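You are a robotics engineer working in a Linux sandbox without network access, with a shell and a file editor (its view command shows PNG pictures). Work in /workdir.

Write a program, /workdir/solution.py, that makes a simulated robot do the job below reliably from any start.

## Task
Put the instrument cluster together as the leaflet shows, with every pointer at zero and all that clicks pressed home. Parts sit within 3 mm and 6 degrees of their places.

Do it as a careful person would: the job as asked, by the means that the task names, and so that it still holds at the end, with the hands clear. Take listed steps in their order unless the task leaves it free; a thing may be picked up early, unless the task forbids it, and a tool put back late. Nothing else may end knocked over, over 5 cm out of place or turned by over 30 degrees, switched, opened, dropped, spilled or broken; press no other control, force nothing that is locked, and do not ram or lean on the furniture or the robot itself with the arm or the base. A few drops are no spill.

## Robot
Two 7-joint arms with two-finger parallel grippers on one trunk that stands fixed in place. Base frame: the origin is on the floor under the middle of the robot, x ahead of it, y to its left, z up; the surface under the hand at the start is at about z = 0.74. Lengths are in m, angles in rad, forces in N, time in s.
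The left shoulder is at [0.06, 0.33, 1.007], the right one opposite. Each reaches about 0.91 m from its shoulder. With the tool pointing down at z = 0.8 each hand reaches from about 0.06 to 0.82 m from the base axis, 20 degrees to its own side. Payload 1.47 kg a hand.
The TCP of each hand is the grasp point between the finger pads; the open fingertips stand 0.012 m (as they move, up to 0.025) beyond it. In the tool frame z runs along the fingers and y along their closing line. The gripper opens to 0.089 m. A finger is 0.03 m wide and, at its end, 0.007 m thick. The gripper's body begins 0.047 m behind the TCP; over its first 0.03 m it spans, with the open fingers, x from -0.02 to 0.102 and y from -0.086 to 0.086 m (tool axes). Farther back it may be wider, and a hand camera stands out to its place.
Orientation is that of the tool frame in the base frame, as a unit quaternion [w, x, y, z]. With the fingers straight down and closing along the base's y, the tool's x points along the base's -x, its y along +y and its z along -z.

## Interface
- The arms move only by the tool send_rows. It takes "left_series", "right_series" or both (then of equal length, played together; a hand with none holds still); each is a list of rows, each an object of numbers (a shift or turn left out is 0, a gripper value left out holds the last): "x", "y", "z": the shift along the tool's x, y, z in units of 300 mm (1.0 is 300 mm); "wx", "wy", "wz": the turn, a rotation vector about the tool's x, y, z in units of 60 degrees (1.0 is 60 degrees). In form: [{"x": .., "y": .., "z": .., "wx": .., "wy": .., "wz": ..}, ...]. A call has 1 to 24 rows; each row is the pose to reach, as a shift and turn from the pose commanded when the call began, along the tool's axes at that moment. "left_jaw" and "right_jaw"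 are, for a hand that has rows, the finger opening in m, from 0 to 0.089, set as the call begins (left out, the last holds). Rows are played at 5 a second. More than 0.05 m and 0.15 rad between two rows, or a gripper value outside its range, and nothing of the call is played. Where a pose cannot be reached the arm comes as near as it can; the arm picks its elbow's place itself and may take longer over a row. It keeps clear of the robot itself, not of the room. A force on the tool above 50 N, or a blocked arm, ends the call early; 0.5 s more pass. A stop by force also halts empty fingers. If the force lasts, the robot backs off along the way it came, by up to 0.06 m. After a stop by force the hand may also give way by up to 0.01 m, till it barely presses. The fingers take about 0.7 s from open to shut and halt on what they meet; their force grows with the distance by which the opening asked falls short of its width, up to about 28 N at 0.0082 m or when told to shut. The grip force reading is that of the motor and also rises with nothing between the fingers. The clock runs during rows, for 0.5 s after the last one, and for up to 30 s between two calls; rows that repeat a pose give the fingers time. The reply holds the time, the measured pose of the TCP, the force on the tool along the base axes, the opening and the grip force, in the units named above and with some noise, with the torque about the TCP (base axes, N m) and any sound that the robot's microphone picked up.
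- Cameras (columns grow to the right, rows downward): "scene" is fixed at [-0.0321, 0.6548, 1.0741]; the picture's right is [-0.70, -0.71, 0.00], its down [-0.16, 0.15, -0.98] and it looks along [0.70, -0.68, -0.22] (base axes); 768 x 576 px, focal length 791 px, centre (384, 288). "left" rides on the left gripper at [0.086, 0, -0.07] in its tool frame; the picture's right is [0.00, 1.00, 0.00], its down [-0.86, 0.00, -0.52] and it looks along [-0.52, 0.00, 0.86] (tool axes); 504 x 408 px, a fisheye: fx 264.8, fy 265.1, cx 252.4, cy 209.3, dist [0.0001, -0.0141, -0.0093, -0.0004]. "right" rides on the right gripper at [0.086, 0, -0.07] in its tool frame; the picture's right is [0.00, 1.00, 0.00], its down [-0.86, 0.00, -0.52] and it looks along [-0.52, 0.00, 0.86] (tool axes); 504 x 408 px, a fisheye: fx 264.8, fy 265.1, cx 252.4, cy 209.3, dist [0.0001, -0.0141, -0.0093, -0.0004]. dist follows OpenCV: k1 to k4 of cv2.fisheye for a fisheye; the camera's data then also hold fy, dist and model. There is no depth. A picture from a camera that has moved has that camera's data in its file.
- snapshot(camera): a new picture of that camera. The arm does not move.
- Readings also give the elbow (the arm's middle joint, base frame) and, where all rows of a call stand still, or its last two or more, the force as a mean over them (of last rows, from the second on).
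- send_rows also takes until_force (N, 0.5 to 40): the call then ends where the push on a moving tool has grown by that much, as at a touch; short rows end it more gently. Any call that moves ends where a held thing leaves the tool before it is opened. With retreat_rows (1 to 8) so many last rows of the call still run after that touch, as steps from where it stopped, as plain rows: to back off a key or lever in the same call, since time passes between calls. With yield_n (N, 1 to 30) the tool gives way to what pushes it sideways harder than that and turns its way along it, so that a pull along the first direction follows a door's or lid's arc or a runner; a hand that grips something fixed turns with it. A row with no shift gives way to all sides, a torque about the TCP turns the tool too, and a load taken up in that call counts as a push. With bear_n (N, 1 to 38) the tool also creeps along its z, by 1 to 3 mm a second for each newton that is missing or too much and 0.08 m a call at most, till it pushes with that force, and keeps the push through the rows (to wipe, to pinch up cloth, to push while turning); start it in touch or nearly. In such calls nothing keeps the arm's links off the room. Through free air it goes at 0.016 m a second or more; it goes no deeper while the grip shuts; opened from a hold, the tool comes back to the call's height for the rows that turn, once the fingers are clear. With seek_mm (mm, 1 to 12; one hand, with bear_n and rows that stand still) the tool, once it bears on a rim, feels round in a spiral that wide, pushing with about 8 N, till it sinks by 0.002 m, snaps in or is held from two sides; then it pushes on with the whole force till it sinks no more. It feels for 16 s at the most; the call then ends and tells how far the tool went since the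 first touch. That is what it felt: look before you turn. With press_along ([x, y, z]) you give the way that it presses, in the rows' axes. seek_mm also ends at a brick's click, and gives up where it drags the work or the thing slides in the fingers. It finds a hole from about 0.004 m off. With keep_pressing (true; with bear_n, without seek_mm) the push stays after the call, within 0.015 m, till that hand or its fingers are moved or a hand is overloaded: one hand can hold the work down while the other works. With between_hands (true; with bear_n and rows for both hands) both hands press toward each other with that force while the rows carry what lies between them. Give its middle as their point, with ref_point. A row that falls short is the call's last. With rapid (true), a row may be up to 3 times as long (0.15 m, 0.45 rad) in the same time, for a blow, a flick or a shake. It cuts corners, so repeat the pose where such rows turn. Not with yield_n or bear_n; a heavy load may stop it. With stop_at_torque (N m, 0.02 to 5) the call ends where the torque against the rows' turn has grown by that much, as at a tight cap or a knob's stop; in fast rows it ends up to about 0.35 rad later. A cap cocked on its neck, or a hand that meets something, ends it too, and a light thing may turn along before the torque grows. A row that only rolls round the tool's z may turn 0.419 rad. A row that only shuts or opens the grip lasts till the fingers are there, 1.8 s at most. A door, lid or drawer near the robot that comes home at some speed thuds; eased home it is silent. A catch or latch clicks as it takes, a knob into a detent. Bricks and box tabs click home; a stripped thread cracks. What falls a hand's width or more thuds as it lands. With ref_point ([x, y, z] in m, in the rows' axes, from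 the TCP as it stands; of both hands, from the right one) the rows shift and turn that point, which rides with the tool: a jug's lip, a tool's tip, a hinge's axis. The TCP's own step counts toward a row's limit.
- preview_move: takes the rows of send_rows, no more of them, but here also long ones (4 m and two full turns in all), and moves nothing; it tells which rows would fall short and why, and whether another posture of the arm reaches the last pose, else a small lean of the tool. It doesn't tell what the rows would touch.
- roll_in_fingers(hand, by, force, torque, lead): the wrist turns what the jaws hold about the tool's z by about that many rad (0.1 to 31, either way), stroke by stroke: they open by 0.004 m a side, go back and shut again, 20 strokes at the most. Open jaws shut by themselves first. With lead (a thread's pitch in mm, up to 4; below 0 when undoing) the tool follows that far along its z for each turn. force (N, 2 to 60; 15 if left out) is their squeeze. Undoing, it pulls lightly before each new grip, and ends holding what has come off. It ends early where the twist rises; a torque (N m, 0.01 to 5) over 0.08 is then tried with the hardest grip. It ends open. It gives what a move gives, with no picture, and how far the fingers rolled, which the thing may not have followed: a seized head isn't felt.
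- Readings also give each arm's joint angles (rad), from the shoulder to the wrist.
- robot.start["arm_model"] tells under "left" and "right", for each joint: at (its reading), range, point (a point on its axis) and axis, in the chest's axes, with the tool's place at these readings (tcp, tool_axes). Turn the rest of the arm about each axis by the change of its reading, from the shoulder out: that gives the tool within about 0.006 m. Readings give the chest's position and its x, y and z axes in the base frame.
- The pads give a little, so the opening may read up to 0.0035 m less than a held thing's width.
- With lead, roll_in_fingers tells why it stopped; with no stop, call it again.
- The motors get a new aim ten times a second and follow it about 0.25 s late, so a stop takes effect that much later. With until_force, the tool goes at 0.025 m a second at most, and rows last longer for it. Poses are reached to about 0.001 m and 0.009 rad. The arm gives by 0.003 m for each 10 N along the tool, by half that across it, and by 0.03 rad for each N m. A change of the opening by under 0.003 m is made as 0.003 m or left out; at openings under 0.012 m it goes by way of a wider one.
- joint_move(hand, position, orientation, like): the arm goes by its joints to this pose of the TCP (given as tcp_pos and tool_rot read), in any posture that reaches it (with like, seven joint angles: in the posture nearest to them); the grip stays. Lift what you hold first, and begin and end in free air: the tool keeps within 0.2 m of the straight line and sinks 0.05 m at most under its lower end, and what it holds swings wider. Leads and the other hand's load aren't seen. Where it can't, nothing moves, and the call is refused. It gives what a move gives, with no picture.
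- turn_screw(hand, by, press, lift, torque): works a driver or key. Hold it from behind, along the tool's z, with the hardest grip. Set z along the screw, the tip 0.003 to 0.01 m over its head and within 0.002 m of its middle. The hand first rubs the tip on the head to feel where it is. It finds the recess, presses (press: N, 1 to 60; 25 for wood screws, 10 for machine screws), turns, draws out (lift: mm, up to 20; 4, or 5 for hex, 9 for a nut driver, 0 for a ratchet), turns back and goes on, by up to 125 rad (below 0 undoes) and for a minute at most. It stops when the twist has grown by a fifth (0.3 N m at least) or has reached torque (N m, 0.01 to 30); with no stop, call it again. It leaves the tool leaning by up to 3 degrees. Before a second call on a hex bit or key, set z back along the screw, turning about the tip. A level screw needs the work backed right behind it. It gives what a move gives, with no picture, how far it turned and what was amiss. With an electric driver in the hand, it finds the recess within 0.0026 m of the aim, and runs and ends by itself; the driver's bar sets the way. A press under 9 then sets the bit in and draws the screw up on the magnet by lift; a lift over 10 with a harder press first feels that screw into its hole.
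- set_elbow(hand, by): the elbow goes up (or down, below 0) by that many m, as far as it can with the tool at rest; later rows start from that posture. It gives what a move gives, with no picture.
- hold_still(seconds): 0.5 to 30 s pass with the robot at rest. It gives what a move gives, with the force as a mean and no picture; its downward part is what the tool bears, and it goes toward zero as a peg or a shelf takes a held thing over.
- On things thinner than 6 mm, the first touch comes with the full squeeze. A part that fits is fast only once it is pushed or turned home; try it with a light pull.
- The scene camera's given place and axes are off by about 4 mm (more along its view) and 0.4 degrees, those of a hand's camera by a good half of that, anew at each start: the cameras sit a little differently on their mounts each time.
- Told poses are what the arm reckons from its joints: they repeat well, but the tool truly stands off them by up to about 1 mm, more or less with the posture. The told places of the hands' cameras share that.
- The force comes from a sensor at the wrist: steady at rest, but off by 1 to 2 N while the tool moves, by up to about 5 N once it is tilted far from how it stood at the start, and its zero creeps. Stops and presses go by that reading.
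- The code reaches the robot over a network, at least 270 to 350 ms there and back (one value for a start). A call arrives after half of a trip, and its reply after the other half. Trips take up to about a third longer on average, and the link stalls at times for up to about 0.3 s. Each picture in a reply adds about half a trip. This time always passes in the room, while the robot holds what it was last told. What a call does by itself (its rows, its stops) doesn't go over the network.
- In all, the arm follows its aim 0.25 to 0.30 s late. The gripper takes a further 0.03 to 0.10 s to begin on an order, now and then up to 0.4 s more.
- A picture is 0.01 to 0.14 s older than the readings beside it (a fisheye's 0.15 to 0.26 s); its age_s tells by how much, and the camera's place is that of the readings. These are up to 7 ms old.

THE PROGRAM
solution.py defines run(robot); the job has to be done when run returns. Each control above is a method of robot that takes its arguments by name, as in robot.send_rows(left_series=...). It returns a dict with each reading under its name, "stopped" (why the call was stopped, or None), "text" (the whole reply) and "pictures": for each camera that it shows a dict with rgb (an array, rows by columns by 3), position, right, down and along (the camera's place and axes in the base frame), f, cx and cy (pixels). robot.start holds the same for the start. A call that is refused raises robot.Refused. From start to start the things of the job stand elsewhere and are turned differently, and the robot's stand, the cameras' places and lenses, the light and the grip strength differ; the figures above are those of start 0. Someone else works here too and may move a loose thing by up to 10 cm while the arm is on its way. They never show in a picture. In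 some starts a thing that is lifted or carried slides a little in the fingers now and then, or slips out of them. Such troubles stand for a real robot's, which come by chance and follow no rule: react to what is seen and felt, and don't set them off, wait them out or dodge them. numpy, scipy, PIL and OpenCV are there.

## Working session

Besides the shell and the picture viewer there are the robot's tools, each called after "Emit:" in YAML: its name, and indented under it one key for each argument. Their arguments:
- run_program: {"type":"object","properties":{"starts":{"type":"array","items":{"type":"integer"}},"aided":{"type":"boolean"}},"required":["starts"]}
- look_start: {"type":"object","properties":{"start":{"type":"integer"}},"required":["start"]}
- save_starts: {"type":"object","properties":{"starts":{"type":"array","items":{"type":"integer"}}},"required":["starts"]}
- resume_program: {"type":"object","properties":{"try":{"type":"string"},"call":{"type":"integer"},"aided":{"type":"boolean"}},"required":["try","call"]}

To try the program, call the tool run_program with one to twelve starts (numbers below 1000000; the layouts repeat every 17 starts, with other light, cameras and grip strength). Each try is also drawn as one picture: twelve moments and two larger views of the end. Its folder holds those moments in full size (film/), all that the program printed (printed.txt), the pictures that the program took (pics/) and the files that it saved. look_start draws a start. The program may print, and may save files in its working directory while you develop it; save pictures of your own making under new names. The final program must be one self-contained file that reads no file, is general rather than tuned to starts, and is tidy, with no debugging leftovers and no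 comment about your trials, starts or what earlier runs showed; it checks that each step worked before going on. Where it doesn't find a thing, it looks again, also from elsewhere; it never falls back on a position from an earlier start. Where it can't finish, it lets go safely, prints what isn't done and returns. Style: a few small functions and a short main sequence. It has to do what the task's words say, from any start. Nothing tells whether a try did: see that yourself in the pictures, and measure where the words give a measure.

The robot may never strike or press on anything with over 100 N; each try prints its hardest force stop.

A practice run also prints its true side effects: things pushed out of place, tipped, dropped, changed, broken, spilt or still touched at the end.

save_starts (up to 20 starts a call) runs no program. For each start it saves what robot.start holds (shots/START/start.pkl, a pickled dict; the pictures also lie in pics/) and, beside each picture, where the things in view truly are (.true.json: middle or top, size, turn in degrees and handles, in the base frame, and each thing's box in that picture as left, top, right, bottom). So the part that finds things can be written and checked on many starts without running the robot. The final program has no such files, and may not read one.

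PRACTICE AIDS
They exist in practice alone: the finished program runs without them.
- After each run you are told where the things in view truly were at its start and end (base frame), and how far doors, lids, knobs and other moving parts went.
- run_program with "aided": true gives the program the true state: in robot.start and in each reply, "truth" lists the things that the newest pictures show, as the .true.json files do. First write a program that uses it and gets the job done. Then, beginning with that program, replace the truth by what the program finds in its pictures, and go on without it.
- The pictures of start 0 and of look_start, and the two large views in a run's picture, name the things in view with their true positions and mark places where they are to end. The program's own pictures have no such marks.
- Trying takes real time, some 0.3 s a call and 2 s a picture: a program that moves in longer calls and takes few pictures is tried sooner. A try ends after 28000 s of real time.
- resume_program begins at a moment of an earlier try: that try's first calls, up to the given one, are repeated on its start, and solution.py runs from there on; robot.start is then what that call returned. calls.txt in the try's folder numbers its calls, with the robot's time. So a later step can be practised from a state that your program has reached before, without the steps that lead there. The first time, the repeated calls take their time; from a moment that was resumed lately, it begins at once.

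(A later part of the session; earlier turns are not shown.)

```bash
cd /workdir; cat src/30_hand.py src/40_bench.py
```

```text
# ---------------------------------------------------------------- arms

CRUISE = 0.875


class Arm:
    """Forward and inverse kinematics from the robot's own arm model."""

    def __init__(self, start, side):
        model = start['arm_model'][side]
        self.chest = pose(start['chest position'], np.array(start['chest axes']).T)
        self.zero, self.limits = np.array(model['at']), np.array(model['range']).T
        self.points, self.axes = np.array(model['point']), unit(np.array(model['axis']))
        self.tool = pose(model['tcp'], Rotation.from_matrix(np.array(model['tool_axes']).T).as_matrix())
        self.shoulder = apply(self.chest, self.points[0])
        self.sense = 1 if side == 'left' else -1

    def forward(self, q):
        """The tool's pose and its Jacobian."""
        T, points, axes = self.chest, [], []
        for point, axis, angle in zip(self.points, self.axes, q - self.zero):
            points.append(apply(T, point))
            axes.append(T[:3, :3] @ axis)
            joint = spin(axis * angle)
            joint[:3, 3] = point - joint[:3, :3] @ point
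            T = T @ joint
        T = T @ self.tool
        return T, np.vstack([np.cross(axes, T[:3, 3] - points).T, np.transpose(axes)])

    def spare(self, T):
        """How much reach is left at this pose, in m."""
        to_shoulder = self.shoulder - apply(T, (0, 0, -0.247))
        along = to_shoulder @ T[:3, 2]
        return 0.648 - np.hypot(along, np.sqrt(max(to_shoulder @ to_shoulder - along ** 2, 0)) - 0.076)

    def posture(self, T):
        """Joint angles for a pose with the elbow up and clear of the joint limits, or None."""
        way = apply(T, (0, 0, -0.247)) - self.shoulder
        azimuth = np.arctan2(way[1], way[0])
        roll = (self.sense * (np.arctan2(-T[1, 0], -T[0, 0]) - azimuth)) % (2 * np.pi) - np.pi
        low, high = self.limits[0] + 0.25, self.limits[1] - 0.25
        for last in (roll, -roll, 0.0):
            q = np.array([-self.sense * azimuth, 0.4, 0.0, 1.9, 0.0, 0.9, np.clip(last, low[6], high[6])])
            for step in range(40):
                now, jacobian = self.forward(q)
                error = np.r_[T[:3, 3] - now[:3, 3], 0.3 * rotvec(T @ inv(now))]
                jacobian[3:] *= 0.3
                wish = np.where((q < low) | (q > high), 0.1, [0, 0, 1e-2, 0, 0, 0, 0]) * (step < 30)
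                goal = np.clip(q * [1, 1, 0, 1, 1, 1, 1], low, high)
                change = np.linalg.solve(jacobian.T @ jacobian + np.diag(wish ** 2 + 2e-4),
                                         jacobian.T @ error + wish ** 2 * (goal - q))
                q = q + change * min(1, 0.4 / (np.abs(change).max() + 1e-9))
            if np.linalg.norm(error) < 1e-3 and (q > low - 0.12).all() and (q < high + 0.12).all():
                return q
        return None

    def strain(self, T):
        """A cost for working near the end of the wrist's roll; it is endless where a pose cannot be taken."""
        q = self.posture(T)
        return np.inf if q is None else 8 * max(0.0, abs(q[6]) - 2.4) + 4 * abs(q[2])


class Hand:
    """One arm with its gripper and camera; load is the part that it holds, and grip the tool's pose on that part."""

    def __init__(self, robot, side):
        self.robot, self.side, self.arm = robot, side, Arm(robot.start, side)
        self.mount, self.white, self.level, self.snaps = CAMERA, None, None, 0
        self.load, self.grip, self.held, self.origin = None, None, 0.0, None
        self.note(robot.start)
        self.aim = self.pose

    def note(self, reply):
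        """Takes over the readings of a reply."""
        w, x, y, z = reply[self.side + '_tool_rot']
        self.pose = pose(reply[self.side + '_tcp_pos'], Rotation.from_quat([x, y, z, w]).as_matrix())
        self.force = np.array(reply[self.side + '_ft_force'])
        self.joints = np.array(reply[self.side + '_joint angles'])
        self.width = reply[self.side + '_grip_width'] / MM
        self.snaps += (reply.get('heard') or '').count('snap')
        if self.load:
            self.load.pose = self.pose @ inv(self.grip)

    def rows(self, path):
        steps = [inv(self.aim) @ T for T in path]
        return [dict(zip(('x', 'y', 'z', 'wx', 'wy', 'wz'),
                         np.r_[step[:3, 3] / 0.3, rotvec(step) / (np.pi / 3)].tolist())) for step in steps]

    def path(self, goals, step):
        path = [self.aim]
        for goal in goals:
            start, (distance, angle) = path[-1], apart(path[-1], goal)
            count = max(1, int(np.ceil(max(distance / step, angle / 8))))
            path += [blend(start, goal, (k + 1) / count) for k in range(count)]
        return path[1:]

    def arrive(self, reply, goal):
        """Keeps track of the commanded pose and the load after a move; tells whether the goal was reached."""
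        self.note(reply)
        self.aim = pose(self.pose[:3, 3], blend(goal, self.pose, 1 if apart(goal, self.pose)[1] > 0.7 else 0.3)[:3, :3])
        if self.load and self.width < self.held - 3:
            name, self.held = self.load.shape.name, self.width
            if self.width < 2:
                self.load = None
            raise Trouble(f'the {name} slipped')
        return not (reply['stopped'] or 'out of reach' in reply['text'])

    def move(self, *goals, jaw=None, step=40.0, rest=1, **options):
        """Goes straight through poses, by step mm a row, and rests at the last for some rows."""
        path = self.path(goals, step) + [goals[-1]] * rest
        if jaw is not None:
            options[self.side + '_jaw'] = float(np.clip(jaw * MM, 0, 0.089))
        for first in range(0, len(path), 24):
            rows = path[first:first + 24]
            reply = self.robot.send_rows(**{self.side + '_series': self.rows(rows)}, **options)
            if not self.arrive(reply, rows[-1]):
                return False
        return True

    def within_reach(self, T):
        """The pose, moved toward the shoulder or away from it as far as is needed."""
        inward, spare = unit((self.arm.shoulder - T[:3, 3]) * (1, 1, 0)), self.arm.spare(T)
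        return pose(inward * 1.1 * (np.clip(spare, 0.012, 0.44) - spare)) @ T

    def raised(self, T, height=CRUISE):
        return self.within_reach(pose((0, 0, max(0.0, height - T[2, 3]))) @ T)

    def swing(self, goal, posture):
        """Goes by the joints, which keeps the elbow up, or else by rows; tells whether the goal was reached."""
        x, y, z, w = Rotation.from_matrix(goal[:3, :3]).as_quat()
        try:
            return self.arrive(self.robot.joint_move(hand=self.side, position=goal[:3, 3].tolist(),
                                                     orientation=[w, x, y, z], like=posture.tolist()), goal)
        except self.robot.Refused:
            note('rows', self.side, 0, self.pose)
            return self.move(*sweep(self.aim, goal, self.arm.sense * (self.joints[6] - posture[6])))

    def go(self, goal, jaw=None):
        """Goes through free air: up, across and down."""
        posture, (distance, angle) = self.arm.posture(goal), apart(self.aim, goal)
        if posture is None:
            raise Trouble('a pose is out of reach')
        if distance < 100 and angle < 25 and np.abs(posture - self.joints).max() < 0.7:
            through = self.move(self.raised(self.aim, goal[2, 3]), self.raised(goal, self.aim[2, 3]), goal, jaw=jaw)
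        else:
            if jaw is not None or self.aim[2, 3] < CRUISE - 2 * MM:
                self.move(self.raised(self.aim), jaw=jaw, rest=0)
            through = self.swing(self.raised(goal), posture) and self.move(goal, step=25)
        if not through:
            raise Trouble('the arm did not get through')

    def lower(self, goal, start, end=0.0, force=2.0):
        """Comes from start mm before a pose to end mm beyond it, or to a touch; returns how far beyond it got.

        A load goes straight down, and empty fingers along themselves. Two stops on the way take up the joints' play.
        """
        way = np.array([0, 0, -1.0]) if self.load else goal[:3, 2]
        for z, step in ((-start - 3, 5), (-start, 3), (end, 2)):
            if not self.move(shift(*way * z) @ goal, step=step, until_force=force if z == end else 4):
                break
        return (self.pose - goal)[:3, 3] @ way / MM

    def press(self, force):
        """Pushes down, and a little toward the shoulder, since the arm gives way outward."""
        way = 0.4 * unit((self.arm.shoulder - self.aim[:3, 3]) * (1, 1, 0)) - (0, 0, 1)
        start, height = self.aim, self.pose[2, 3]
        self.move(pose(way * (force + 3) * MM) @ start, step=1.7, rest=0, until_force=force)
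        self.move(pose((0, 0, self.pose[2, 3] - height)) @ start, step=5)

    def take(self, part, grip, width, tolerance=0.12):
        """Shuts the fingers on a part and tells whether they hold it; they centre it, but leave it as deep as it was."""
        x, _, z = (inv(part.pose @ grip) @ self.pose)[:3, 3] / MM
        opening = self.width
        self.move(self.aim, jaw=0)
        if abs(self.width - width) > tolerance * width + 1:
            self.move(self.aim, jaw=opening)
            return False
        self.load, self.grip, self.held, self.origin = part, grip @ shift(x, 0, z), self.width, part.pose
        return True

    def release(self, back, wider=5.0):
        self.load = None
        self.move(self.aim, jaw=self.width + wider)
        self.move(self.within_reach(self.aim @ shift(z=-back)), step=15)

    def look(self):
        reply = self.robot.snapshot(camera=self.side)
        self.snaps += (reply.get('heard') or '').count('snap')
        return View(reply['pictures'][self.side], self)

    def measure_load(self, view, spread):
        """Corrects the grip from a picture; the spread is given along the tool's axes."""
        T, share = locate([view], self.load.shape, view.tool @ inv(self.grip), along_axes(spread, inv(self.grip)))
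        note('in hand', self.load.shape.name, share, inv(view.tool) @ T @ self.grip)
        self.load.pose, self.grip = T, inv(T) @ view.tool

    def lookout(self, x, y, z):
        """A pose from which the camera at this point looks down, the gripper being on the robot's side of it."""
        return self.within_reach(hand_at((x, y, z), 180, -20) @ shift(-86, 0, 70))


# ---------------------------------------------------------------- the bench

Plan = namedtuple('Plan', 'hand grip width opening cost slack', defaults=[0.0])
KIT = {CIRCUIT: 1, DIAL: 1, HOOD: 1, LENS: 1, LAMP: 4, LONG: 2, SHORT: 2, BUTTON: 1, DISPLAY: 1}


class Bench:
    """The two hands and what is known of the things before them."""

    def __init__(self, robot):
        self.left, self.right = self.hands = Hand(robot, 'left'), Hand(robot, 'right')
        self.fixed, self.loose, self.views, self.level = [], [], [], 0.748
        self.phantoms, self.snags, self.laid = [], [], []

    def things(self, *but):
        return [part for part in self.fixed + self.loose if part not in but]

    def fitted(self, shape):
        return [part for part in self.fixed if part.shape is shape]

    def fix(self, part):
        self.loose.remove(part)
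        self.fixed.append(part)

    def other(self, hand):
        return self.right if hand is self.left else self.left

    def use(self, hand):
        """Parks the other hand at its side."""
        other = self.other(hand)
        if other.arm.sense * other.aim[1, 3] < 0.44 or other.aim[2, 3] < CRUISE - MM:
            other.go(other.lookout(0.45, 0.5 * other.arm.sense, 1.04))
        return hand

    def clear(self, T):
        """The tool pose, pushed back from the leaflet as far as is needed."""
        for leaflet in self.fitted(LEAFLET):
            x, y, _ = apply(inv(leaflet.pose) @ T, gripper_shape(60).hull).T
            T = pose(-leaflet.pose[:3, 1] * (y[np.abs(x) < 0.25] + 0.015).max(initial=0)) @ T
        return T

    def drop(self, points, things):
        """The points moved up or down to the surface of the table or of the things on it."""
        centre = points.reshape(-1, 3).mean(0)
        reach, eye = np.linalg.norm((points - centre)[..., :2], axis=-1).max(), np.array([*centre[:2], 50.0])
        heights, rays = np.full(points.shape[:-1], self.level - 8 * MM), unit(points - eye)
        for part in things:
            if np.linalg.norm((part.middle - centre)[:2]) < reach + part.shape.radius:
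                depth = part.shape.cast(apply(inv(part.pose), eye), rays @ part.pose[:3, :3])[0]
                heights = np.maximum(heights, eye[2] + depth * rays[..., 2])
        return np.concatenate([points[..., :2], heights[..., None]], -1)

    def candidates(self, view, shape, others, area):
        """Score and rough pose of what looks like a shape, on the kit board and table or in an area (centre, mm)."""
        eye = view.camera[:3, 3]
        centre, reach = area or ([*(eye + 0.2 * view.camera[:3, 2])[:2], self.level], 400 if shape.big else 240)
        for score, T, point in sightings(view, shape, centre[2], centre, reach, others):
            if not (area or shape.big):
                under = (T[:3, 3] if tilt(T) < 30 else point) + grid(*[np.array([-2.0, 0, 2])] * 2)
                rise = np.median(self.drop(under, self.fitted(BOARD))[..., 2]) - self.level
                T = pose((point - eye) / (point - eye)[2] * rise) @ T
            if T[0, 3] > 0.24:
                yield score * min(1.0, 0.8 + 0.05 * view.closeness(point)), Part(shape, T)

    def search(self, views, shape, but=None, area=None):
        """The parts of this shape that the pictures show and that are not known yet, best first."""
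        others, tried, found, parts = self.things(but), [], [], []
        known = [part for part in others if not (part.shape.big or shape.big)]
        for score, rough in sorted((item for view in views for item in self.candidates(view, shape, others, area)),
                                   key=lambda item: -item[0]):
            if len(tried) < 16 and not any(rough.same(part) for part in tried):
                tried.append(rough)
                nearest = sorted(views, key=lambda view: -view.closeness(rough.middle, others))[:3]
                T, quality = settle(nearest, shape, rough.pose, others)
                doubt = sum(part.shape is shape and rough.overlaps(part, 0.5) for part in self.phantoms)
                found.append((np.sqrt(score * quality) - 0.05 * doubt, Part(shape, T)))
        for merit, part in sorted(found, key=lambda item: -item[0]):
            if merit > 0.44 and not any(part.overlaps(other, 0.8) for other in parts + known):
                note('found', shape.name, merit, part.pose)
                parts.append(part)
        return parts

    def survey(self, thorough):
        """Looks over the bench and lists the loose parts anew; if thorough, from more places and on the plates too."""
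        x, y, _ = self.fitted(HOUSING)[0].middle
        places = {self.right: [(0.45, -0.4), (0.68, -0.4)],
                  self.left: [(x + i, y + j) for i, j in ((-0.03, 0.36), (0.1, 0.36), (0.23, 0.36), (0.2, 0.11), (-0.03, 0.11))]}
        if thorough:
            places[self.right] += [(x + 0.2, y - 0.12), (x + 0.03, y - 0.05), (x - 0.08, y - 0.12)]
            places[self.left] += [(x + 0.04, y + 0.02), (x - 0.1, y + 0.25), (x + 0.05, y + 0.5)]
        self.views, self.loose, self.laid = [], self.laid, []
        for hand, points in places.items():
            self.use(hand)
            for point in points:
                hand.go(hand.lookout(*point, 0.99 if hand is self.left else 1.04), jaw=89)
                self.views.append(hand.look())
        self.take_stock(thorough)

    def take_stock(self, thorough):
        if not self.fitted(LEAFLET):
            self.find_leaflet()
        for shape, count in KIT.items():
            plates = [(part.pose[:3, 3], 150) for part in self.things() if part.shape in (CIRCUIT, DIAL)]
            for area in [None] + plates * thorough:
                missing = count - sum(part.shape is shape for part in self.things())
                self.loose += self.search(self.views, shape, area=area)[:missing] if missing else []

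    def find_leaflet(self):
        """Finds the foot of the leaflet, and along it the stretch where there is paper."""
        housing, steps = self.fitted(HOUSING)[0].pose, np.arange(-450, 450, 5.0)
        feet = [(score, T) for view in self.views
                for score, T, _ in sightings(view, FOOT, self.level, apply(housing, (0, 0.3, 0)), 400)
                if (inv(housing) @ T)[1, 3] > 0.22 and abs(heading(inv(housing) @ T)) < 45]
        if feet:
            T = max(feet, key=lambda foot: foot[0])[1] @ turn(x=-35)
            margin = apply(T @ shift(z=14), grid(steps, np.zeros(1)))
            paper = sum(view.seen(WHITE, margin) - view.seen(MINT, margin) for view in self.views)[0]
            self.fixed.append(Part(LEAFLET, T @ shift(steps[np.convolve(paper, np.ones(85), 'same').argmax()])))
            note('found', 'leaflet', 0, self.fixed[-1].pose)

    def look_around(self, hand, tool):
        """Two pictures of the place where a tool pose works."""
        views = []
        for side in (-40, 40):
            self.use(hand).go(hand.raised(self.clear(shift(z=72) @ tool @ shift(-70, side)), 0.85), jaw=60)
            views.append(hand.look())
        return views

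    def overlook(self, hand, T):
        """Two pictures of a big part from above."""
        return self.look_around(hand, T @ hand_at((0, 0, 0.03), 270 - 180 * (T[0, 1] < 0)))

    def inspect(self, views, part):
        """Measures a loose part anew, and finds it again if it has been moved; a small one is set on what bears it."""
        shape, others = part.shape, self.things(part)
        T, quality = settle(views, shape, part.pose, others, sure=True)
        note('inspect', shape.name, quality, T)
        if quality < (0.42 if shape is LENS else 0.52):
            for found in self.search(views, shape, part)[:1]:
                T, quality = settle(views, shape, found.pose, others, sure=True)
                if quality > 0.3:
                    break
            else:
                self.phantoms.append(part)
                raise Trouble(f'the {shape.name} is no longer there')
        part.pose = T
        if not shape.big:
            ground = self.drop(T[:3, 3] + grid(*[np.arange(-4, 5, 2.0)] * 2), others)[..., 2] - self.level
            heights = [views[0].hand.level + rest[2, 3] for rest in shape.rests if (tilt(rest) < 30) == part.upright]
            gap = min(np.add.outer(ground, heights).ravel() - T[2, 3], key=abs)
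            if abs(gap) < 4 * MM:
                part.pose = settle(views, shape, pose((0, 0, gap)) @ T, others)[0]

    def best(self, part, plans, place=None):
        """The plan that is in reach at the part and at its place, keeps the gripper clear and costs least, or None."""
        steps = np.arange(-140, 140, 1.5)
        points = self.drop(apply(part.pose, plans[0].grip[:3, 3]) + grid(steps, steps), self.things(part))
        points = points[points[..., 2] > apply(part.pose, part.shape.hull)[:, 2].min() + 3 * MM]
        chosen, least = None, np.inf
        for plan in sorted(plans, key=lambda plan: plan.cost):
            goals = [T @ plan.grip for T in (part.pose, place) if T is not None]
            if plan.cost + 1.25 < least and all(plan.hand.arm.spare(shift(z=z) @ goal) > 0.008
                                                for goal in goals for z in (0, 25)):
                gap = gripper_shape(plan.opening).gap(apply(inv(goals[0]), points))
                cost = plan.cost + 10 / np.clip(gap, 0.1, 8)
                cost += 100 * sum(np.less(apart(goals[0], snag), (6, 12)).all() for snag in self.snags)
                for goal in goals:
                    if gap > 1 and cost < least:
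                        cost += plan.hand.arm.strain(goal)
                if gap > 1 and cost < least:
                    chosen, least = plan, cost
        note('plan', chosen and chosen.hand.side, least, part.pose @ (chosen or plans[0]).grip)
        return chosen

    def room(self, part, size=(65, 65)):
        """The middles of bare, flat patches of this size (mm along x and y), those just left of the housing first."""
        wish = self.fitted(HOUSING)[0].middle + (-0.03, 0.17, 0)
        steps, patch = np.arange(-500, 500, 5.0), np.ones((size[1] // 5, size[0] // 5))
        points = self.drop(self.fitted(BOARD)[0].middle + grid(steps, steps), self.things(part))
        bare = np.max([view.seen(BLUE, points) + view.seen(MINT, points) for view in self.views], 0) > 0.3
        points = points[sum(cv2.erode((bare & (np.abs(points[..., 2] - height) < MM)).astype(np.uint8), patch)
                            for height in (self.level, self.level - 8 * MM)) > 0]
        return points[np.argsort(np.linalg.norm(points - wish, axis=1))][:700:7]
```

```bash
cd /workdir; cat src/50_handling.py
```

```text
# ---------------------------------------------------------------- handling parts

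ROUGH = 50
SLIDE = (3, 1, 2, 1, 3, 1)


def grips(hands, width, frame, depth, yaws, leans=(0,), offsets=(0,), cost=0.0, play=7.0):
    """Plans for pinching a part at the origin of a level frame on it; a leaning finger holds it near its low corner."""
    return [Plan(hand, frame @ pinch(width, depth, yaw, offset, lean), width, width + play,
                 cost + 2 * rank + 0.3 * abs(lean) + 0.1 * abs(offset))
            for rank, hand in enumerate(hands) for yaw in yaws for lean in leans
            for offset in (offsets if lean == 0 else [np.sign(lean) * 10])]


def pick(bench, part, plans_for, place=None):
    """Looks at a part from near by, takes it by the best of the plans and lifts it; returns the hand and the plan."""
    plan = bench.best(part, plans_for(bench, part), place)
    for _ in range(8):
        hand = (plan or plans_for(bench, part)[0]).hand
        above = part.pose @ plan.grip if plan else hand_at(part.middle + (0, 0, 0.025), 180)
        bench.inspect(bench.look_around(hand, above), part)
        plan = bench.best(part, plans_for(bench, part), place)
        if plan is None:
            raise Blocked(f'the {part.shape.name} cannot be reached')
        if plan.hand is not hand:
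            continue
        hand.go(hand.within_reach(part.pose @ plan.grip @ shift(z=-28)), jaw=plan.opening)
        if not still_there(bench, hand.look(), part):
            continue
        goal = part.pose @ plan.grip
        if hand.lower(goal, 14, force=4) > -2:
            if plan.slack:
                nestle(hand, part, plan)
            if hand.take(part, plan.grip, plan.width, 0.12 if plan.cost < ROUGH else 0.4):
                hand.move(hand.within_reach(shift(z=20) @ hand.aim), step=8, rest=0)
                return hand, plan
        note('snag', part.shape.name, hand.width, inv(goal) @ hand.pose)
        bench.snags.append(goal)
        hand.move(hand.within_reach(hand.aim @ shift(z=-40)), step=15)
    raise Trouble(f'the {part.shape.name} could not be taken')


def nestle(hand, part, plan):
    """Pushes the edges of the nearly shut fingers against a lamp's body, so that they hold all of its plug."""
    hand.move(hand.aim, jaw=plan.width + 2)
    hand.move(hand.aim @ shift(plan.slack + 1.2), step=1, until_force=2)
    part.pose = part.pose @ plan.grip @ shift((inv(part.pose @ plan.grip) @ hand.pose)[0, 3] / MM - plan.slack) @ inv(plan.grip)


def still_there(bench, view, part):
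    """Checks a part's pose in a last picture and corrects it a little."""
    spread = along_axes((1, 1, 0.2, FIXED, FIXED, 2), part.pose)
    T, share = locate([view], part.shape, part.pose, spread, WIDE, bench.things(part))
    quality = (share + resemblance([view], part.shape, T, bench.things(part))) / 2
    note('still', part.shape.name, quality, inv(part.pose) @ T)
    if quality > 0.42 and apart(T, part.pose)[0] < 3:
        part.pose = T
        return True
    return False


def lay(hand, place):
    """Lays the load down at a pose, by touch."""
    hand.go(hand.within_reach(shift(z=40) @ place @ hand.grip))
    hand.move(shift(z=20) @ place @ hand.grip, shift(z=-10) @ place @ hand.grip, step=3, until_force=2)
    hand.release(50, 8)


def set_down(bench, hand, plans_for=None):
    """Lays a small load on a free spot, where the first of some plans will work, and a big one where it came from."""
    part, origin = hand.load, hand.origin
    for spot in [] if part.shape.big else bench.room(part):
        for direction in (0, -45, 45, -90, 90):
            T = turn(z=direction - np.degrees(np.arctan2(origin[1, 2], origin[0, 2]))) @ origin
            T = part.pose = pose(spot - [*apply(T, part.shape.middle)[:2], apply(T, part.shape.hull)[:, 2].min()]) @ T
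            if hand.arm.spare(T @ hand.grip) > 0.015 and hand.arm.strain(T @ hand.grip) < 2:
                if plans_for is None or bench.best(part, plans_for(bench, part)[:1]):
                    return lay(hand, T)
    lay(hand, origin)


def lying_frame(part):
    """A level frame on a part that lies on its side, with the part's top toward -y."""
    return turn(z=180 * (part.pose[2, 1] < 0)) @ turn(x=-90)


def lamp_grips(bench, part):
    """A lying lamp is taken by its plug, ready for the other hand; where that fails, anyhow, to lay it elsewhere."""
    if part.upright:
        return [plan for play in (7, 3.5) for plan in
                grips(bench.hands, 11.5, shift(z=6), 4, range(0, 360, 15), (0, -10, -20), cost=14 - 2 * play, play=play)]
    flat = lying_frame(part)
    plans = [plan._replace(slack=2.1) for plan in grips([bench.left], 6.5, flat, 4.0, [90], offsets=[17.3], play=9)]
    corners = np.array([(s * r, y) for r, y in ((3.25, 9), (5.7, 4.5), (5.7, -4.5), (2.5, -9.3)) for s in (-1, 1)])
    square = heading(bench.fitted(HOUSING)[0].pose) - heading(part.pose @ flat)
    for yaw in [0, 90, 180, 270, *(square + np.arange(0, 360, 10))]:
        x, y = (corners @ turn(z=yaw)[:2, :2]).T
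        first, last = y < y.min() + 0.3, y > y.max() - 0.3
        askew = abs(x[first].mean() - x[last].mean())
        centre = turn(z=yaw) @ shift((x[first].mean() + x[last].mean()) / 2, (y.min() + y.max()) / 2)
        margin = 12 - askew / 2 - 2 * (askew < 0.1)
        plans += grips(bench.hands, np.ptp(y), shift(z=4.5) @ flat @ centre, 4.3, [0], (0, -15, 15, -25, 25, -35, 35),
                       (0, -margin, margin), ROUGH + np.ptp(y) / 2 + 25 * askew / np.ptp(y))
    return plans


def display_grips(bench, part):
    """A lying display is taken by the lower part of its ends, ready for the other hand."""
    if part.upright:
        return display_top_grips(bench.hands, part)
    flat, leans = lying_frame(part), (0, -15, 15, -25, 25)
    return (grips([bench.left], 34, flat, 5.5, [90], offsets=[9.5])
            + grips(bench.hands, 34, shift(z=7.5) @ flat, 2, (90, 270), leans, (0, -10, 10), ROUGH)
            + grips(bench.hands, 19.5, shift(z=5.25) @ flat, 3, (0, 180), leans, (0, -12, 12), ROUGH + 4))


def display_top_grips(hands, part):
    """The fingers stand a little to the rear, clear of the housing's wall."""
    return grips(hands, 34, shift(0, 5, 12), 4.5, (90, 270))


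def hand_over(bench, part):
    """Passes a part from the left hand, which holds its foot, to the right one, which takes it from above."""
    left, right = bench.hands
    meeting = bench.fitted(HOUSING)[0].middle * (1, 1, 0) + (0.03, 0.165, bench.level + 0.1)
    left.go(hand_at(meeting, 90, -60) @ pose(-inv(left.grip)[:3, 3]))
    plans = display_top_grips([right], part) if part.shape is DISPLAY else grips([right], 11.5, shift(z=6), 4, (90, 270))
    plan, views = min(plans, key=lambda plan: (part.pose @ plan.grip)[1, 0]), []
    for side in (-35, 35):
        right.go(part.pose @ plan.grip @ shift(0, side, -42), jaw=plan.opening)
        views.append(right.look())
    holder = [Part(gripper_shape(left.width), left.pose)]
    T, share = locate(views, part.shape, part.pose, (2, 2, 2, *[3 if part.shape is DISPLAY else FIXED] * 3), WIDE, holder)
    note('hand-over', part.shape.name, share, inv(part.pose) @ T)
    if share < 0.4:
        right.move(right.aim @ shift(z=-40))
        raise Trouble(f'the {part.shape.name} has turned in the fingers')
    if part.shape is DISPLAY and resemblance(views, DISPLAY, T @ turn(z=180), holder) > resemblance(views, DISPLAY, T, holder):
        T = T @ turn(z=180)
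        plan = min(plans, key=lambda plan: (T @ plan.grip)[1, 0])
    part.pose = T
    right.move(T @ plan.grip @ shift(z=-24))
    if right.lower(T @ plan.grip, 8, force=3) < -3 or not right.take(part, plan.grip, plan.width):
        right.move(T @ plan.grip @ shift(z=-50))
        raise Trouble('the hands did not meet')
    right.origin = pose((*meeting[:2], bench.level + 4.5 * MM)) @ turn(z=heading(T))
    left.release(60, 9)
    return bench.use(right)


def take_upright(bench, shape, plans_for, place):
    """Takes a lamp or the display so that it hangs upright in a hand."""
    find(bench, shape)
    parts = [part for part in bench.loose if part.shape is shape]
    part = next((part for part in parts if bench.best(part, plans_for(bench, part))), parts[0])
    for _ in range(4):
        hand, plan = pick(bench, part, plans_for, place if part.upright else None)
        if part.upright:
            return hand
        if plan.cost < ROUGH:
            return hand_over(bench, part)
        set_down(bench, hand, plans_for)
    raise Trouble(f'the {shape.name} could not be stood up')


def sound(hand, home, rim, view, aside=3.5):
    """A touch aside mm beside the hole, rim mm over the load's place, tells how deep it is in the fingers.

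    The picture leaves that open: it only tells the line of sight on which the load lies.
    """
    error = hand.lower(home @ shift(z=rim) @ hand.grip @ shift(y=aside), 3, 4, 1.5)
    sight = apply(inv(view.camera) @ view.tool @ inv(hand.grip), hand.load.shape.middle) @ hand.mount[:3, :3].T
    note('touch', hand.load.shape.name, error, hand.pose)
    if error < -4.8:
        raise Trouble(f'something is in the way of the {hand.load.shape.name}')
    hand.grip = hand.grip @ shift(*(sight / sight[2] * error))


def feel_in(hand, home, rim, inside, play=0.4):
    """Lowers the load from rim mm over its place till it is less than inside mm over it.

    Where it stands up earlier, the likeliest spot that is left is tried next; play is the room that it has, in mm.
    """
    snaps, spots = hand.snaps, grid(*[np.arange(-3, 3.01, 0.1)] * 2)
    chance = (1 + (spots ** 2).sum(2) / MM ** 2) ** -3
    for _ in range(24):
        spot = spots.reshape(-1, 3)[cv2.GaussianBlur(chance, (0, 0), 7.5 * play).argmax()]
        rim = -hand.lower(home @ pose(spot) @ hand.grip, rim + 1.5, 3)
        tried = (inv(home) @ hand.load.pose)[:3, 3] * (1, 1, 0)
        note('over', '', rim, inv(home) @ hand.load.pose)
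        if rim < inside or hand.snaps > snaps:
            return
        chance *= 1 - 0.85 * np.exp(-((spots - tried) ** 2).sum(2) / (1.25 * play * MM) ** 2)
        if hand.load.shape.big:
            hand.measure_load(hand.look(), SLIDE)
    raise Trouble(f'the {hand.load.shape.name} did not go in')


def touch(hand, top, opening=0):
    """Feels with the fingertips for a surface at this tool pose; returns how much higher it is (mm)."""
    hand.go(top @ shift(z=-16), jaw=opening)
    height = -hand.lower(top, 9, 5)
    note('top', '', height, top)
    return height


def press_home(hand, snaps):
    """Presses from a touch, harder if need be, until so many clicks have been heard in all; tells whether they were."""
    for force in (22, 32):
        if hand.snaps < snaps:
            hand.press(force)
    hand.release(40, 16 - hand.width)
    return hand.snaps >= snaps


def click_home(bench, hand, part, top, opening):
    """Presses a small part that stands loose on its place till it clicks, by a hand that can stand upright over it."""
    yaw = heading(inv(part.pose) @ hand.aim @ DOWN)
    plan = bench.best(part, [Plan(presser, tips_on((0, 0, top * MM), yaw + more, opening), 0, opening, cost + more / 30)
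                             for presser, cost in ((hand, 0), (bench.other(hand), 20)) for more in range(0, 360, 90)])
    if plan is None:
        raise Trouble(f'the {part.shape.name} cannot be pressed')
    if plan.hand is not hand:
        hand = bench.use(plan.hand)
        part.pose = locate(bench.look_around(hand, part.pose @ plan.grip), part.shape, part.pose, FLAT)[0]
    snaps = hand.snaps + 1
    if not (-3.5 < touch(hand, part.pose @ plan.grip, opening) < 3.5 and press_home(hand, snaps)):
        raise Trouble(f'the {part.shape.name} did not click')
    return hand


def tips_on(point, yaw, opening=0):
    """An upright tool pose with the fingertips on a point."""
    return hand_at(point, yaw) @ shift(z=-tip_length(opening))


def remeasure(bench, views, part, hidden_by=()):
    """Measures a part of the cluster as the hand that is to work on it sees it."""
    others = [other for other in bench.fixed if other is not part and other.shape not in (BOARD, LENS)] + [*hidden_by]
    T, share = locate(views, AS_FITTED.get(part.shape, part.shape), part.pose, (2, 2, 1, FIXED, FIXED, 1), WIDE, others)
    note('remeasure', part.shape.name, share, inv(part.pose) @ T)
    if share < 0.25:
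        raise Trouble(f'the {part.shape.name} is not where it was')
    part.pose = T
    return T


def find(bench, shape):
    """A loose part of this shape; looks again and from elsewhere, and at last under the dial plate."""
    for stage in range(4):
        parts = [part for part in bench.loose if part.shape is shape]
        if parts:
            return parts[0]
        if stage == 2:
            shift_dial(bench)
        if stage < 3:
            bench.survey(thorough=stage > 0)
    raise Trouble(f'no {shape.name} is to be seen')


def dial_grips(bench, part):
    block, leans = shift(0, 36, 6), (0, -10, 10, -20, 20)
    return (grips(bench.hands, 28, block, 4, (90, 270), leans, (0, -5, 5), play=12)
            + grips(bench.hands, 14, block, 3, (0, 180), leans, cost=5, play=10))


def shift_dial(bench):
    """Moves the dial plate to a free place, if there is one within reach."""
    for part in [part for part in bench.loose if part.shape is DIAL]:
        for yaw, size in ((90, (115, 265)), (0, (265, 115))):
            for spot in bench.room(part, size)[::4]:
                for place in (pose(spot) @ turn(z=yaw + more) @ DIAL.rests[0] for more in (0, 180)):
                    if bench.best(part, dial_grips(bench, part), place):
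                        return lay(pick(bench, part, dial_grips, place)[0], place)
```

```bash
cd /workdir; cat src/55_lens.py src/60_steps.py; cat full.py x.py mk.sh devlog.py
```

```text
# ---------------------------------------------------------------- the lens

CORNERS = (shift(-134, -58), shift(134, 58))
DIAGONAL = unit(np.array([134.0, 58, 0]))


class Cradle:
    """The lens is wider than the fingers open: each hand cradles one of two opposite corners between its fingers."""

    def __init__(self, bench, places):
        self.hands, tips = bench.hands, tip_length(24)
        left = [turn(z=45) @ shift(12, 0, -depth) @ turn(y=-lean) @ DOWN @ turn(z=180) @ shift(-15, 0, 0.9 - tips)
                for lean, depth in ((20, 5), (26, 4.5), (31, 3))]
        right = [turn(z=225) @ shift(12) @ turn(y=lean) @ DOWN @ shift(15, 0, 8 - tips) for lean in (0, 9, 18)]
        self.holds = []
        for hand, corner, holds in zip(self.hands, CORNERS, (left, right)):
            easy = [hold for hold in holds if min(hand.arm.spare(T @ corner @ hold) for T in places) > 0.02]
            self.holds.append(easy[0] if easy else holds[-1])

    def around(self, lens, x, y):
        """The tool poses that stand this far (mm) outside the corners of a lens."""
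        return [lens @ corner @ shift(sign * x, sign * y) @ hold
                for corner, sign, hold in zip(CORNERS, (-1, 1), self.holds)]

    def move(self, stations, step, **options):
        """Moves both hands together through pairs of poses; tells whether they got there."""
        path = [[hand.aim for hand in self.hands]]
        for goals in stations:
            starts = path[-1]
            count = int(max(apart(start, goal)[0] for start, goal in zip(starts, goals)) / step) + 1
            path += [[blend(start, goal, (k + 1) / count) for start, goal in zip(starts, goals)] for k in range(count)]
        path = path[1:] + path[-1:]
        for first in range(0, len(path), 24):
            paths = list(zip(*path[first:first + 24]))
            reply = self.hands[0].robot.send_rows(**{hand.side + '_series': hand.rows(rows)
                                                     for hand, rows in zip(self.hands, paths)}, **options)
            if not all([hand.arrive(reply, rows[-1]) for hand, rows in zip(self.hands, paths)]):
                return False
        return True

    def held(self):
        """The pose of the lens between the hands, and how far they stand outside its corners (mm)."""
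        return between(*(hand.pose @ inv(hold) for hand, hold in zip(self.hands, self.holds)))

    def squeeze(self):
        return (self.hands[1].force - self.hands[0].force) @ self.held()[0][:3, :3] @ DIAGONAL / 2

    def take(self, lens):
        """Lays the fingers against the long sides first, which turns the lens a little, and then against its ends."""
        turned = lens @ turn(z=-1.8)
        if not self.move([self.around(lens, 7, 7)], 5, until_force=4):
            raise Trouble('the fingers met something at the lens')
        self.move([self.around(turned, 5, 0)], 1.5, until_force=4)
        self.move([self.around(turned, -5, 0)], 0.7, until_force=2)
        for _ in range(2):
            self.carry(self.held()[0], 1)

    def carry(self, goal, step, **options):
        """Carries the lens in short stretches, and keeps the squeeze at about 5 N."""
        for stretches in range(int(apart(self.held()[0], goal)[0] / 60) + 1, 0, -1):
            (lens, gap), squeeze = self.held(), self.squeeze()
            note('carry', '%.1f' % gap, squeeze, lens)
            if gap < -5:
                raise Trouble('the lens is not between the hands')
            gap += np.clip((squeeze - 5) / 3, -1, 1)
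            self.move([self.around(blend(lens, goal, 1 / stretches), *gap * DIAGONAL[:2])], step, **options)

    def shake(self, lens, radius):
        """Pushes the lens, which lies loose on the hood, round in a circle so that it drops over the hood's edge."""
        circle = [lens @ shift(radius * np.cos(a), radius * np.sin(a)) for a in np.radians(range(0, 541, 45))]
        self.move([self.around(lens, 7, 7)], 4, until_force=6)
        self.move([self.around(T, 1.5, 1.5) for T in (lens, *circle, lens)], 1.7, until_force=8)

    def leave(self):
        lens = self.held()[0]
        self.move([self.around(lens, 8, 8), self.around(lens, 8, 8), self.around(shift(z=55) @ lens, 8, 8)], 6)

    def come(self, lens):
        for hand, goal in zip(self.hands[::-1], self.around(shift(z=30) @ lens, 7, 7)[::-1]):
            hand.go(goal, jaw=24)


def between(a, b):
    """The pose of a lens with its cradled corners at two poses, and how far these lie outside them (mm)."""
    way = (b - a)[:3, 3]
    yaw = np.degrees(np.arctan2(way[1], way[0]) - np.arctan2(DIAGONAL[1], DIAGONAL[0]))
    return pose((a + b)[:3, 3] / 2) @ turn(z=yaw), np.linalg.norm(way) / 2 / MM - np.hypot(134, 58)


def lens_place(bench):
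    """Where the lens belongs, each hand measuring the hood for its own corner."""
    hood, corners = bench.fitted(HOOD)[0], []
    for hand, corner in zip(bench.hands, CORNERS):
        views = bench.overlook(hand, hood.pose @ shift(-50 * hand.arm.sense))
        corners.append(remeasure(bench, views, hood) @ shift(z=2) @ corner)
    return between(*corners)[0]


def lay_lens(bench):
    lens, home = find(bench, LENS), lens_place(bench)
    bench.inspect(bench.overlook(bench.right, lens.pose @ shift(40)), lens)
    cradle = Cradle(bench, [lens.pose, home])
    cradle.come(lens.pose)
    still_there(bench, bench.right.look(), Part(LENS, lens.pose))
    cradle.take(lens.pose)
    start = cradle.held()[0]
    for goal, step in ((shift(z=15) @ start, 3), (pose((0, 0, (home - start)[2, 3] + 25 * MM)) @ start, 8),
                       (home @ shift(z=25), 12), (home @ shift(z=18), 3), (home @ shift(z=14), 2)):
        cradle.carry(goal, step)
    cradle.carry(home @ shift(z=-1), 1.5, until_force=2)
    note('lens', 'down', 0, inv(home) @ cradle.held()[0])
    if (cradle.held()[0] - home)[2, 3] > 4.5 * MM:
        cradle.shake(home @ shift(z=8), 4)
    cradle.leave()
    lens.pose = home
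    bench.fix(lens)


def click_lens(bench):
    """Presses the lens home once it is felt to have dropped onto its catches."""
    lens, right = bench.fitted(LENS)[0].pose, bench.right
    for radius in (4.5, 6, 7):
        if touch(bench.use(right), lens @ tips_on((0, 0, 0), 270)) < 4.3:
            break
        right.move(right.aim @ shift(z=-40))
        cradle = Cradle(bench, [lens])
        cradle.come(lens @ shift(z=8))
        cradle.shake(lens @ shift(z=8), radius)
        cradle.leave()
    else:
        raise Trouble('the lens does not drop over the hood')
    snaps = right.snaps + 2
    for x in (-100, 100, None):
        if press_home(right, snaps):
            return
        if x is not None:
            touch(right, lens @ tips_on((x * MM, 0, 0), 270))
    raise Trouble('the lens did not click twice')


# ---------------------------------------------------------------- the steps

def sight_kit(bench, hand, places):
    """Looks from these places till the housing and the circuit board are seen; returns them and the picture."""
    for x, y, z in places:
        bench.use(hand).go(hand.lookout(x, y, z), jaw=89)
        view = hand.look()
        hand.white = view.white()
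        if hand.white is not None:
            calibrate(hand, [view], [])
            parts = [part for shape in (HOUSING, CIRCUIT) for part in bench.search([view], shape)[:1]]
            if len(parts) == 2:
                return parts, view
    raise Trouble('the housing and the circuit board are not to be seen')


def get_ready(bench):
    """Finds the housing and the circuit board, and with them how each camera sits on its hand."""
    (housing, _), _ = sight_kit(bench, bench.left, [(x, y, 1.04) for x in (0.62, 0.52, 0.72) for y in (0, 0.15, -0.1)])
    x, y, _ = housing.middle
    for hand in bench.hands:
        (housing, circuit), view = sight_kit(bench, hand, [(x + 0.1, y + j, 0.99) for j in (0, 0.04, -0.04)])
        hand.go(hand_at((x + 0.057, y + 0.02 * hand.arm.sense, 0.9), 70 * hand.arm.sense))
        share = calibrate(hand, [view, hand.look()], [housing, circuit])
        note('calibrated', hand.side, share, inv(CAMERA) @ hand.mount)
        if share < 0.6:
            raise Trouble('the cameras could not be checked')
        hand.level = housing.pose[2, 3] - 30 * MM
    housing.pose = housing.pose @ turn(z=180 * (housing.pose[0, 1] < 0))
    bench.fixed, bench.level = [housing, Part(BOARD, housing.pose)], bench.right.level
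    bench.survey(thorough=False)


def lay_in(bench, shape, plans_for, height, rim):
    """Lays a big part on its place, height mm over the housing's rim, and checks how it lies."""
    part, housing = find(bench, shape), bench.fitted(HOUSING)[0]
    home = housing.pose @ shift(z=height)
    plan = bench.best(part, plans_for(bench, part), home) or plans_for(bench, part)[0]
    home = remeasure(bench, bench.look_around(plan.hand, home @ plan.grip), housing) @ shift(z=height)
    hand, _ = pick(bench, part, plans_for, home)
    hand.move(hand.raised(hand.aim))
    for over in (48, rim + 8):
        hand.measure_load(hand.look(), SLIDE)
        hand.go(home @ shift(z=over) @ hand.grip)
    hand.measure_load(hand.look(), SLIDE)
    feel_in(hand, home, rim, 2, 0.9)
    hand.release(60, 8)
    views = bench.overlook(hand, home)
    part.pose, share = locate(views, AS_FITTED.get(shape, shape), home, (2, 2, 2, 1, 1, 1), WIDE, [housing])
    note('lies', shape.name, share, inv(home) @ part.pose)
    if share < 0.35 or apart(home, part.pose)[0] > 3.5 or tilt(part.pose) > 1.5:
        raise Trouble(f'the {shape.name} does not lie right')
    part.pose = level(part.pose)
    bench.fix(part)


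def circuit_grips(bench, part):
    return [plan for x, y in SPINDLES[:2]
            for plan in grips(bench.hands[::-1], 29, shift(x, y, 5), 3.8, (90, 270), (0, -8, 8, -14, 14), play=12)]


def fit_circuit(bench):
    lay_in(bench, CIRCUIT, circuit_grips, -20.5, 22.1)


def plug_in(bench, shape, plans_for, place, yaws, inside, top):
    """Puts a lamp or the display into the circuit board and clicks it home."""
    circuit = bench.fitted(CIRCUIT)[0]
    hand = take_upright(bench, shape, plans_for, circuit.pose @ shift(*place))
    part = hand.load
    part.pose = circuit.pose @ shift(*place, 2)
    plan = bench.best(part, [Plan(hand, turn(z=yaw) @ hand.grip, 0, hand.width, 0) for yaw in yaws])
    if plan is None:
        raise Trouble(f'there is no way in for the {shape.name}')
    hand.grip, snaps = plan.grip, hand.snaps
    hand.go(circuit.pose @ shift(*place, 42) @ hand.grip)
    view = hand.look()
    hand.measure_load(view, (0.5, 0.1, 0.5, FIXED, FIXED, 3 if shape is DISPLAY else FIXED))
    home = remeasure(bench, [view], circuit, hidden_by=[part]) @ shift(*place)
    sound(hand, home, 4.5, view, np.copysign(3, -place[1] * hand.grip[1, 1]))
    feel_in(hand, home, 4.5, inside)
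    hand.press(19)
    note('pressed', shape.name, hand.snaps - snaps, inv(home) @ part.pose)
    hand.release(25)
    part.pose = home
    if hand.snaps == snaps:
        click_home(bench, hand, part, top, 7.5)
    bench.fix(part)


def fit_display(bench):
    plug_in(bench, DISPLAY, display_grips, SLOT, [0], 3.7, 15)


def fit_lamp(bench):
    plug_in(bench, LAMP, lamp_grips, SOCKETS[len(bench.fitted(LAMP))], range(0, 360, 10), 3, 9)


def fit_dial(bench):
    lay_in(bench, DIAL, dial_grips, -1.3, 33)


def pointer_grips(bench, part):
    return grips([bench.left], part.shape.solids[0].r / MM * 2, shift(z=-4), 3, (0, 180), (0, -8, 8))


def needle_angle(hand, part, home):
    """Measures a pointer that stands on its spindle: by how many degrees the red of its needle is turned from zero."""
    view, angles = hand.look(), np.arange(-40, 40.1, 0.5)
    hub = locate([view], part.shape, home, (1, 1, 0.5, FIXED, FIXED, 8))[0][:3, 3]
    needle = grid(part.shape.solids[1].high[0] / MM * np.linspace(0.7, 0.95, 8), np.zeros(1))[0] - (0, 0, 5 * MM)
    fan = np.array([apply(inv(view.camera) @ pose(hub, home[:3, :3]) @ turn(z=angle), needle) for angle in angles])
    red = sample(view.tint[..., 0], view.project(fan)).mean(1)
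    red -= np.median(red)
    if red.max() < 0.1:
        raise Trouble('the pointer is not on its spindle')
    angle = np.average(angles, weights=(red - red.max() / 2).clip(0))
    part.pose = pose(hub, home[:3, :3]) @ turn(z=angle)
    note('needle', part.shape.name, red.max(), inv(home) @ part.pose)
    return angle


def fit_pointer(bench):
    """Sets a pointer on its spindle, turns it till the needle is seen at zero, and clicks it home from above."""
    count, dial = len(bench.fitted(LONG) + bench.fitted(SHORT)), bench.fitted(DIAL)[0]
    part, spindle = find(bench, LONG if count < 2 else SHORT), shift(*SPINDLES[count], 6.8) @ turn(z=ZERO)
    hand, plan = pick(bench, part, pointer_grips, dial.pose @ spindle)
    snaps = hand.snaps
    hand.go(dial.pose @ spindle @ shift(z=40) @ hand.grip)
    view = hand.look()
    hand.measure_load(view, (1.5, 0.3, 0.5, FIXED, FIXED, 1.5))
    tip = remeasure(bench, [view], dial, [part]) @ spindle
    home = locate([view], TIP, tip, (0.3, 0.3, FIXED, FIXED, FIXED, FIXED), NARROW)[0] @ shift(z=4.5)
    note('spindle', '', 0, inv(tip) @ home)
    sound(hand, home, 5.5, view)
    feel_in(hand, home, 5.5, 4)
    for attempt in range(6):
        hand.release(22)
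        angle = needle_angle(hand, part, home @ shift(z=1))
        if abs(angle) < 2 + 0.4 * attempt or hand.snaps > snaps:
            break
        hand.lower(part.pose @ plan.grip, 8, force=4)
        if hand.take(part, plan.grip, plan.width):
            hand.move(part.pose @ turn(z=-angle) @ inv(part.pose) @ hand.aim)
    else:
        raise Trouble('the pointer does not stay at zero')
    if hand.snaps == snaps:
        hand = click_home(bench, hand, part, -1, 0)
    hand.move(hand.aim, jaw=30)
    bench.fix(part)
    if abs(needle_angle(hand, part, pose(part.pose[:3, 3], home[:3, :3]))) > 6:
        print('A pointer is fast, but not at zero.')


def hood_grips(bench, part):
    """The hood is the same both ways round; it is taken by the wall that is to be in front."""
    part.pose = part.pose @ turn(z=180 * (part.pose[0, 1] < 0))
    return [plan for x in (0, -25, 25) for plan in
            grips(bench.hands[::-1], 7, shift(x, -51.5, -6), 6, (0, 180), (0, -10, 10), cost=abs(x) / 5, play=14)]


def fit_hood(bench):
    lay_in(bench, HOOD, hood_grips, 18.2, 6)


def button_grips(bench, part):
    return grips(bench.hands, 11, shift(z=-5), 3, range(0, 360, 20), (0, -12, -24), (0, -8, 8))


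def fit_button(bench):
    part, dial = find(bench, BUTTON), bench.fitted(DIAL)[0]
    hand, _ = pick(bench, part, button_grips)
    part.pose = dial.pose @ shift(*STEM, 36.8)
    plan = bench.best(part, [Plan(hand, turn(z=yaw) @ hand.grip, 0, 20, abs(yaw) / 90) for yaw in range(-180, 180, 20)])
    if plan is None:
        raise Trouble('the stem is out of reach')
    hand.grip, snaps = plan.grip, hand.snaps
    hand.go(part.pose @ shift(z=35) @ hand.grip)
    view = hand.look()
    hand.measure_load(view, (1.5, 0.3, 0.5, FIXED, FIXED, FIXED))
    home = remeasure(bench, [view], dial, [part]) @ shift(*STEM, 36.8)
    sound(hand, home, 7, view)
    feel_in(hand, home, 7, 5.5)
    if hand.snaps == snaps:
        hand.press(15)
    hand.release(25)
    part.pose = home
    if hand.snaps == snaps:
        click_home(bench, hand, part, 0, 0)
    bench.fix(part)


def let_go(bench):
    """Lays down what the hands hold, and parks them; what else is loose has to be looked for anew."""
    bench.laid = list({hand.load for hand in bench.hands if hand.load})
    for action in (lambda hand: hand.move(hand.raised(hand.aim)),
                   lambda hand: hand.load and set_down(bench, bench.use(hand)), bench.use):
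        for hand in bench.hands:
            try:
                action(hand)
            except (Trouble, hand.robot.Refused) as trouble:
                print(trouble)
    bench.loose = []


ATTEMPTS = 4
STEPS = [('camera check', get_ready), ('circuit board', fit_circuit), ('display', fit_display),
         *[('lamp', fit_lamp)] * 4, ('dial plate', fit_dial), *[('pointer', fit_pointer)] * 4,
         ('hood', fit_hood), ('lens', lay_lens), ('catches of the lens', click_lens), ('button', fit_button)]


def run(robot):
    bench = Bench(robot)
    for number, (name, step) in enumerate(STEPS):
        for _ in range(ATTEMPTS):
            try:
                step(bench)
                break
            except (Trouble, robot.Refused) as trouble:
                print(f'{name}: {trouble}')
                let_go(bench)
        else:
            print('Not done:', ', '.join(name for name, _ in STEPS[number:]))
            return
    let_go(bench)
    print('The cluster is put together.')

import time as _time, traceback as _tb
_run=run; _R=[None]; _N=[None]
def _say(t): _N[0].write(t+'\n'); _N[0].flush()
_print=print
def print(*a,**k):
    t=' '.join(map(str,a)); _say('%3d !! '%_R[0].n+t); _print('%d '%_R[0].n+t,flush=True)
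def note(what,name,value,T):
    _say('%3d %s %s %.2f '%(_R[0].n,what,name,value)+' '.join('%g'%x for x in (np.r_[T[:3,3]*1e3,np.degrees(rotvec(T))] if np.linalg.norm(T[:3,3])<.15 else show(T)).round(1)+0))
def _wrap(name,step):
    def f(bench):
        _say('== %s (call %d, cpu %.0f)'%(name,_R[0].n,_time.process_time()))
        step(bench)
    return f
def run(robot):
    _N[0]=open('notes.txt','w'); _R[0]=Logged(robot,REPLAY)
    STEPS[:]=[(n,_wrap(n,s)) for k,(n,s) in enumerate(STEPS) if k not in SKIP]
    if TRIES: globals()['ATTEMPTS']=TRIES
    try: _run(_R[0])
    except Exception: print(_tb.format_exc()[-900:])
    print('cpu %.0f'%_time.process_time())
REPLAY=None; SKIP=(); TRIES=None
TRIES=3
#!/bin/bash
# mk.sh [experiment.py]: sources + dev logger + experiment -> solution.py
cd /workdir
if [ -z "$1" ]; then cat src/*.py > solution.py; else cat src/*.py devlog.py "$@" > solution.py; fi
python3 -m py_compile solution.py


import pickle as _pk, glob as _glob, os as _os
from PIL import Image as _Image
np.set_printoptions(suppress=True,precision=3,linewidth=200)
def show(T): return np.r_[T[:3,3]*1e3,heading(T),np.degrees(np.arccos(np.clip(T[2,2],-1,1)))].round(2)
def off(A,B):
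    D=inv(A)@B; return np.r_[D[:3,3]*1e3,np.degrees(rotvec(D))].round(2)
def at(x,y,z,yaw=-90): return pose((x,y,z))@turn(z=yaw)
class Logged:
    """development only: records every call and reply; replays an earlier log up to a call"""
    def __init__(s,robot,replay=None):
        s._r=robot; s.Refused=robot.Refused; s.n=0; s.f=open('log.pkl','wb'); s.old=[]; _os.makedirs('lp',exist_ok=True)
        if replay:
            s.dir=sorted(_glob.glob('/workdir/runs/'+(replay[0] if isinstance(replay[0],str) else '%03d_*'%replay[0])))[0]; f=open(s.dir+'/log.pkl','rb')
            s.old=[_pk.load(f) for k in range(replay[1]+1)]
            s.start=s._old('start',{})
        else:
            s.start=robot.start; s._put('start',{},robot.start)
    def _old(s,name,kw):
        n,was,kw0,d=s.old[s.n]
        assert was==name,(n,was,name)
        _pk.dump((n,was,kw0,d),s.f); s.f.flush()
        if 'refused' in d: raise s.Refused(d['refused'])
        d=dict(d); d['pictures']={c:dict(p,rgb=np.array(_Image.open(_glob.glob('/workdir/runs/*/lp/'+p['key'])[0]).convert('RGB'))) for c,p in d['pictures'].items()}
        return d
    def _put(s,name,kw,r):
        d={k:v for k,v in r.items() if k!='pictures'}; d['pictures']={}
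        for c,p in (r.get('pictures') or {}).items():
            key='%03d_%s_%s.png'%(s.n,c,_os.urandom(3).hex()); cv2.imwrite('lp/'+key,p['rgb'][...,::-1],[cv2.IMWRITE_PNG_COMPRESSION,1])
            d['pictures'][c]=dict({a:b for a,b in p.items() if a!='rgb'},key=key)
        _pk.dump((s.n,name,kw,d),s.f); s.f.flush()
    def __getattr__(s,name):
        fn=getattr(s._r,name)
        def call(**kw):
            s.n+=1
            if s.n<len(s.old): return s._old(name,kw)
            try: r=fn(**kw)
            except s.Refused as e:
                s._put(name,kw,{'refused':str(e)}); raise
            s._put(name,kw,r); return r
        return call
def told(h):
    import re
    t=[l for l in h.text.split('\n') if not re.match(r'(left_|right_|time_s|chest|.* joints allow)',l)]
    print('  ',h.robot.n,h.side,show(h.pose)[:3],'F',h.force,'w',round(h.width,1),' | '.join(t)[:400])
```

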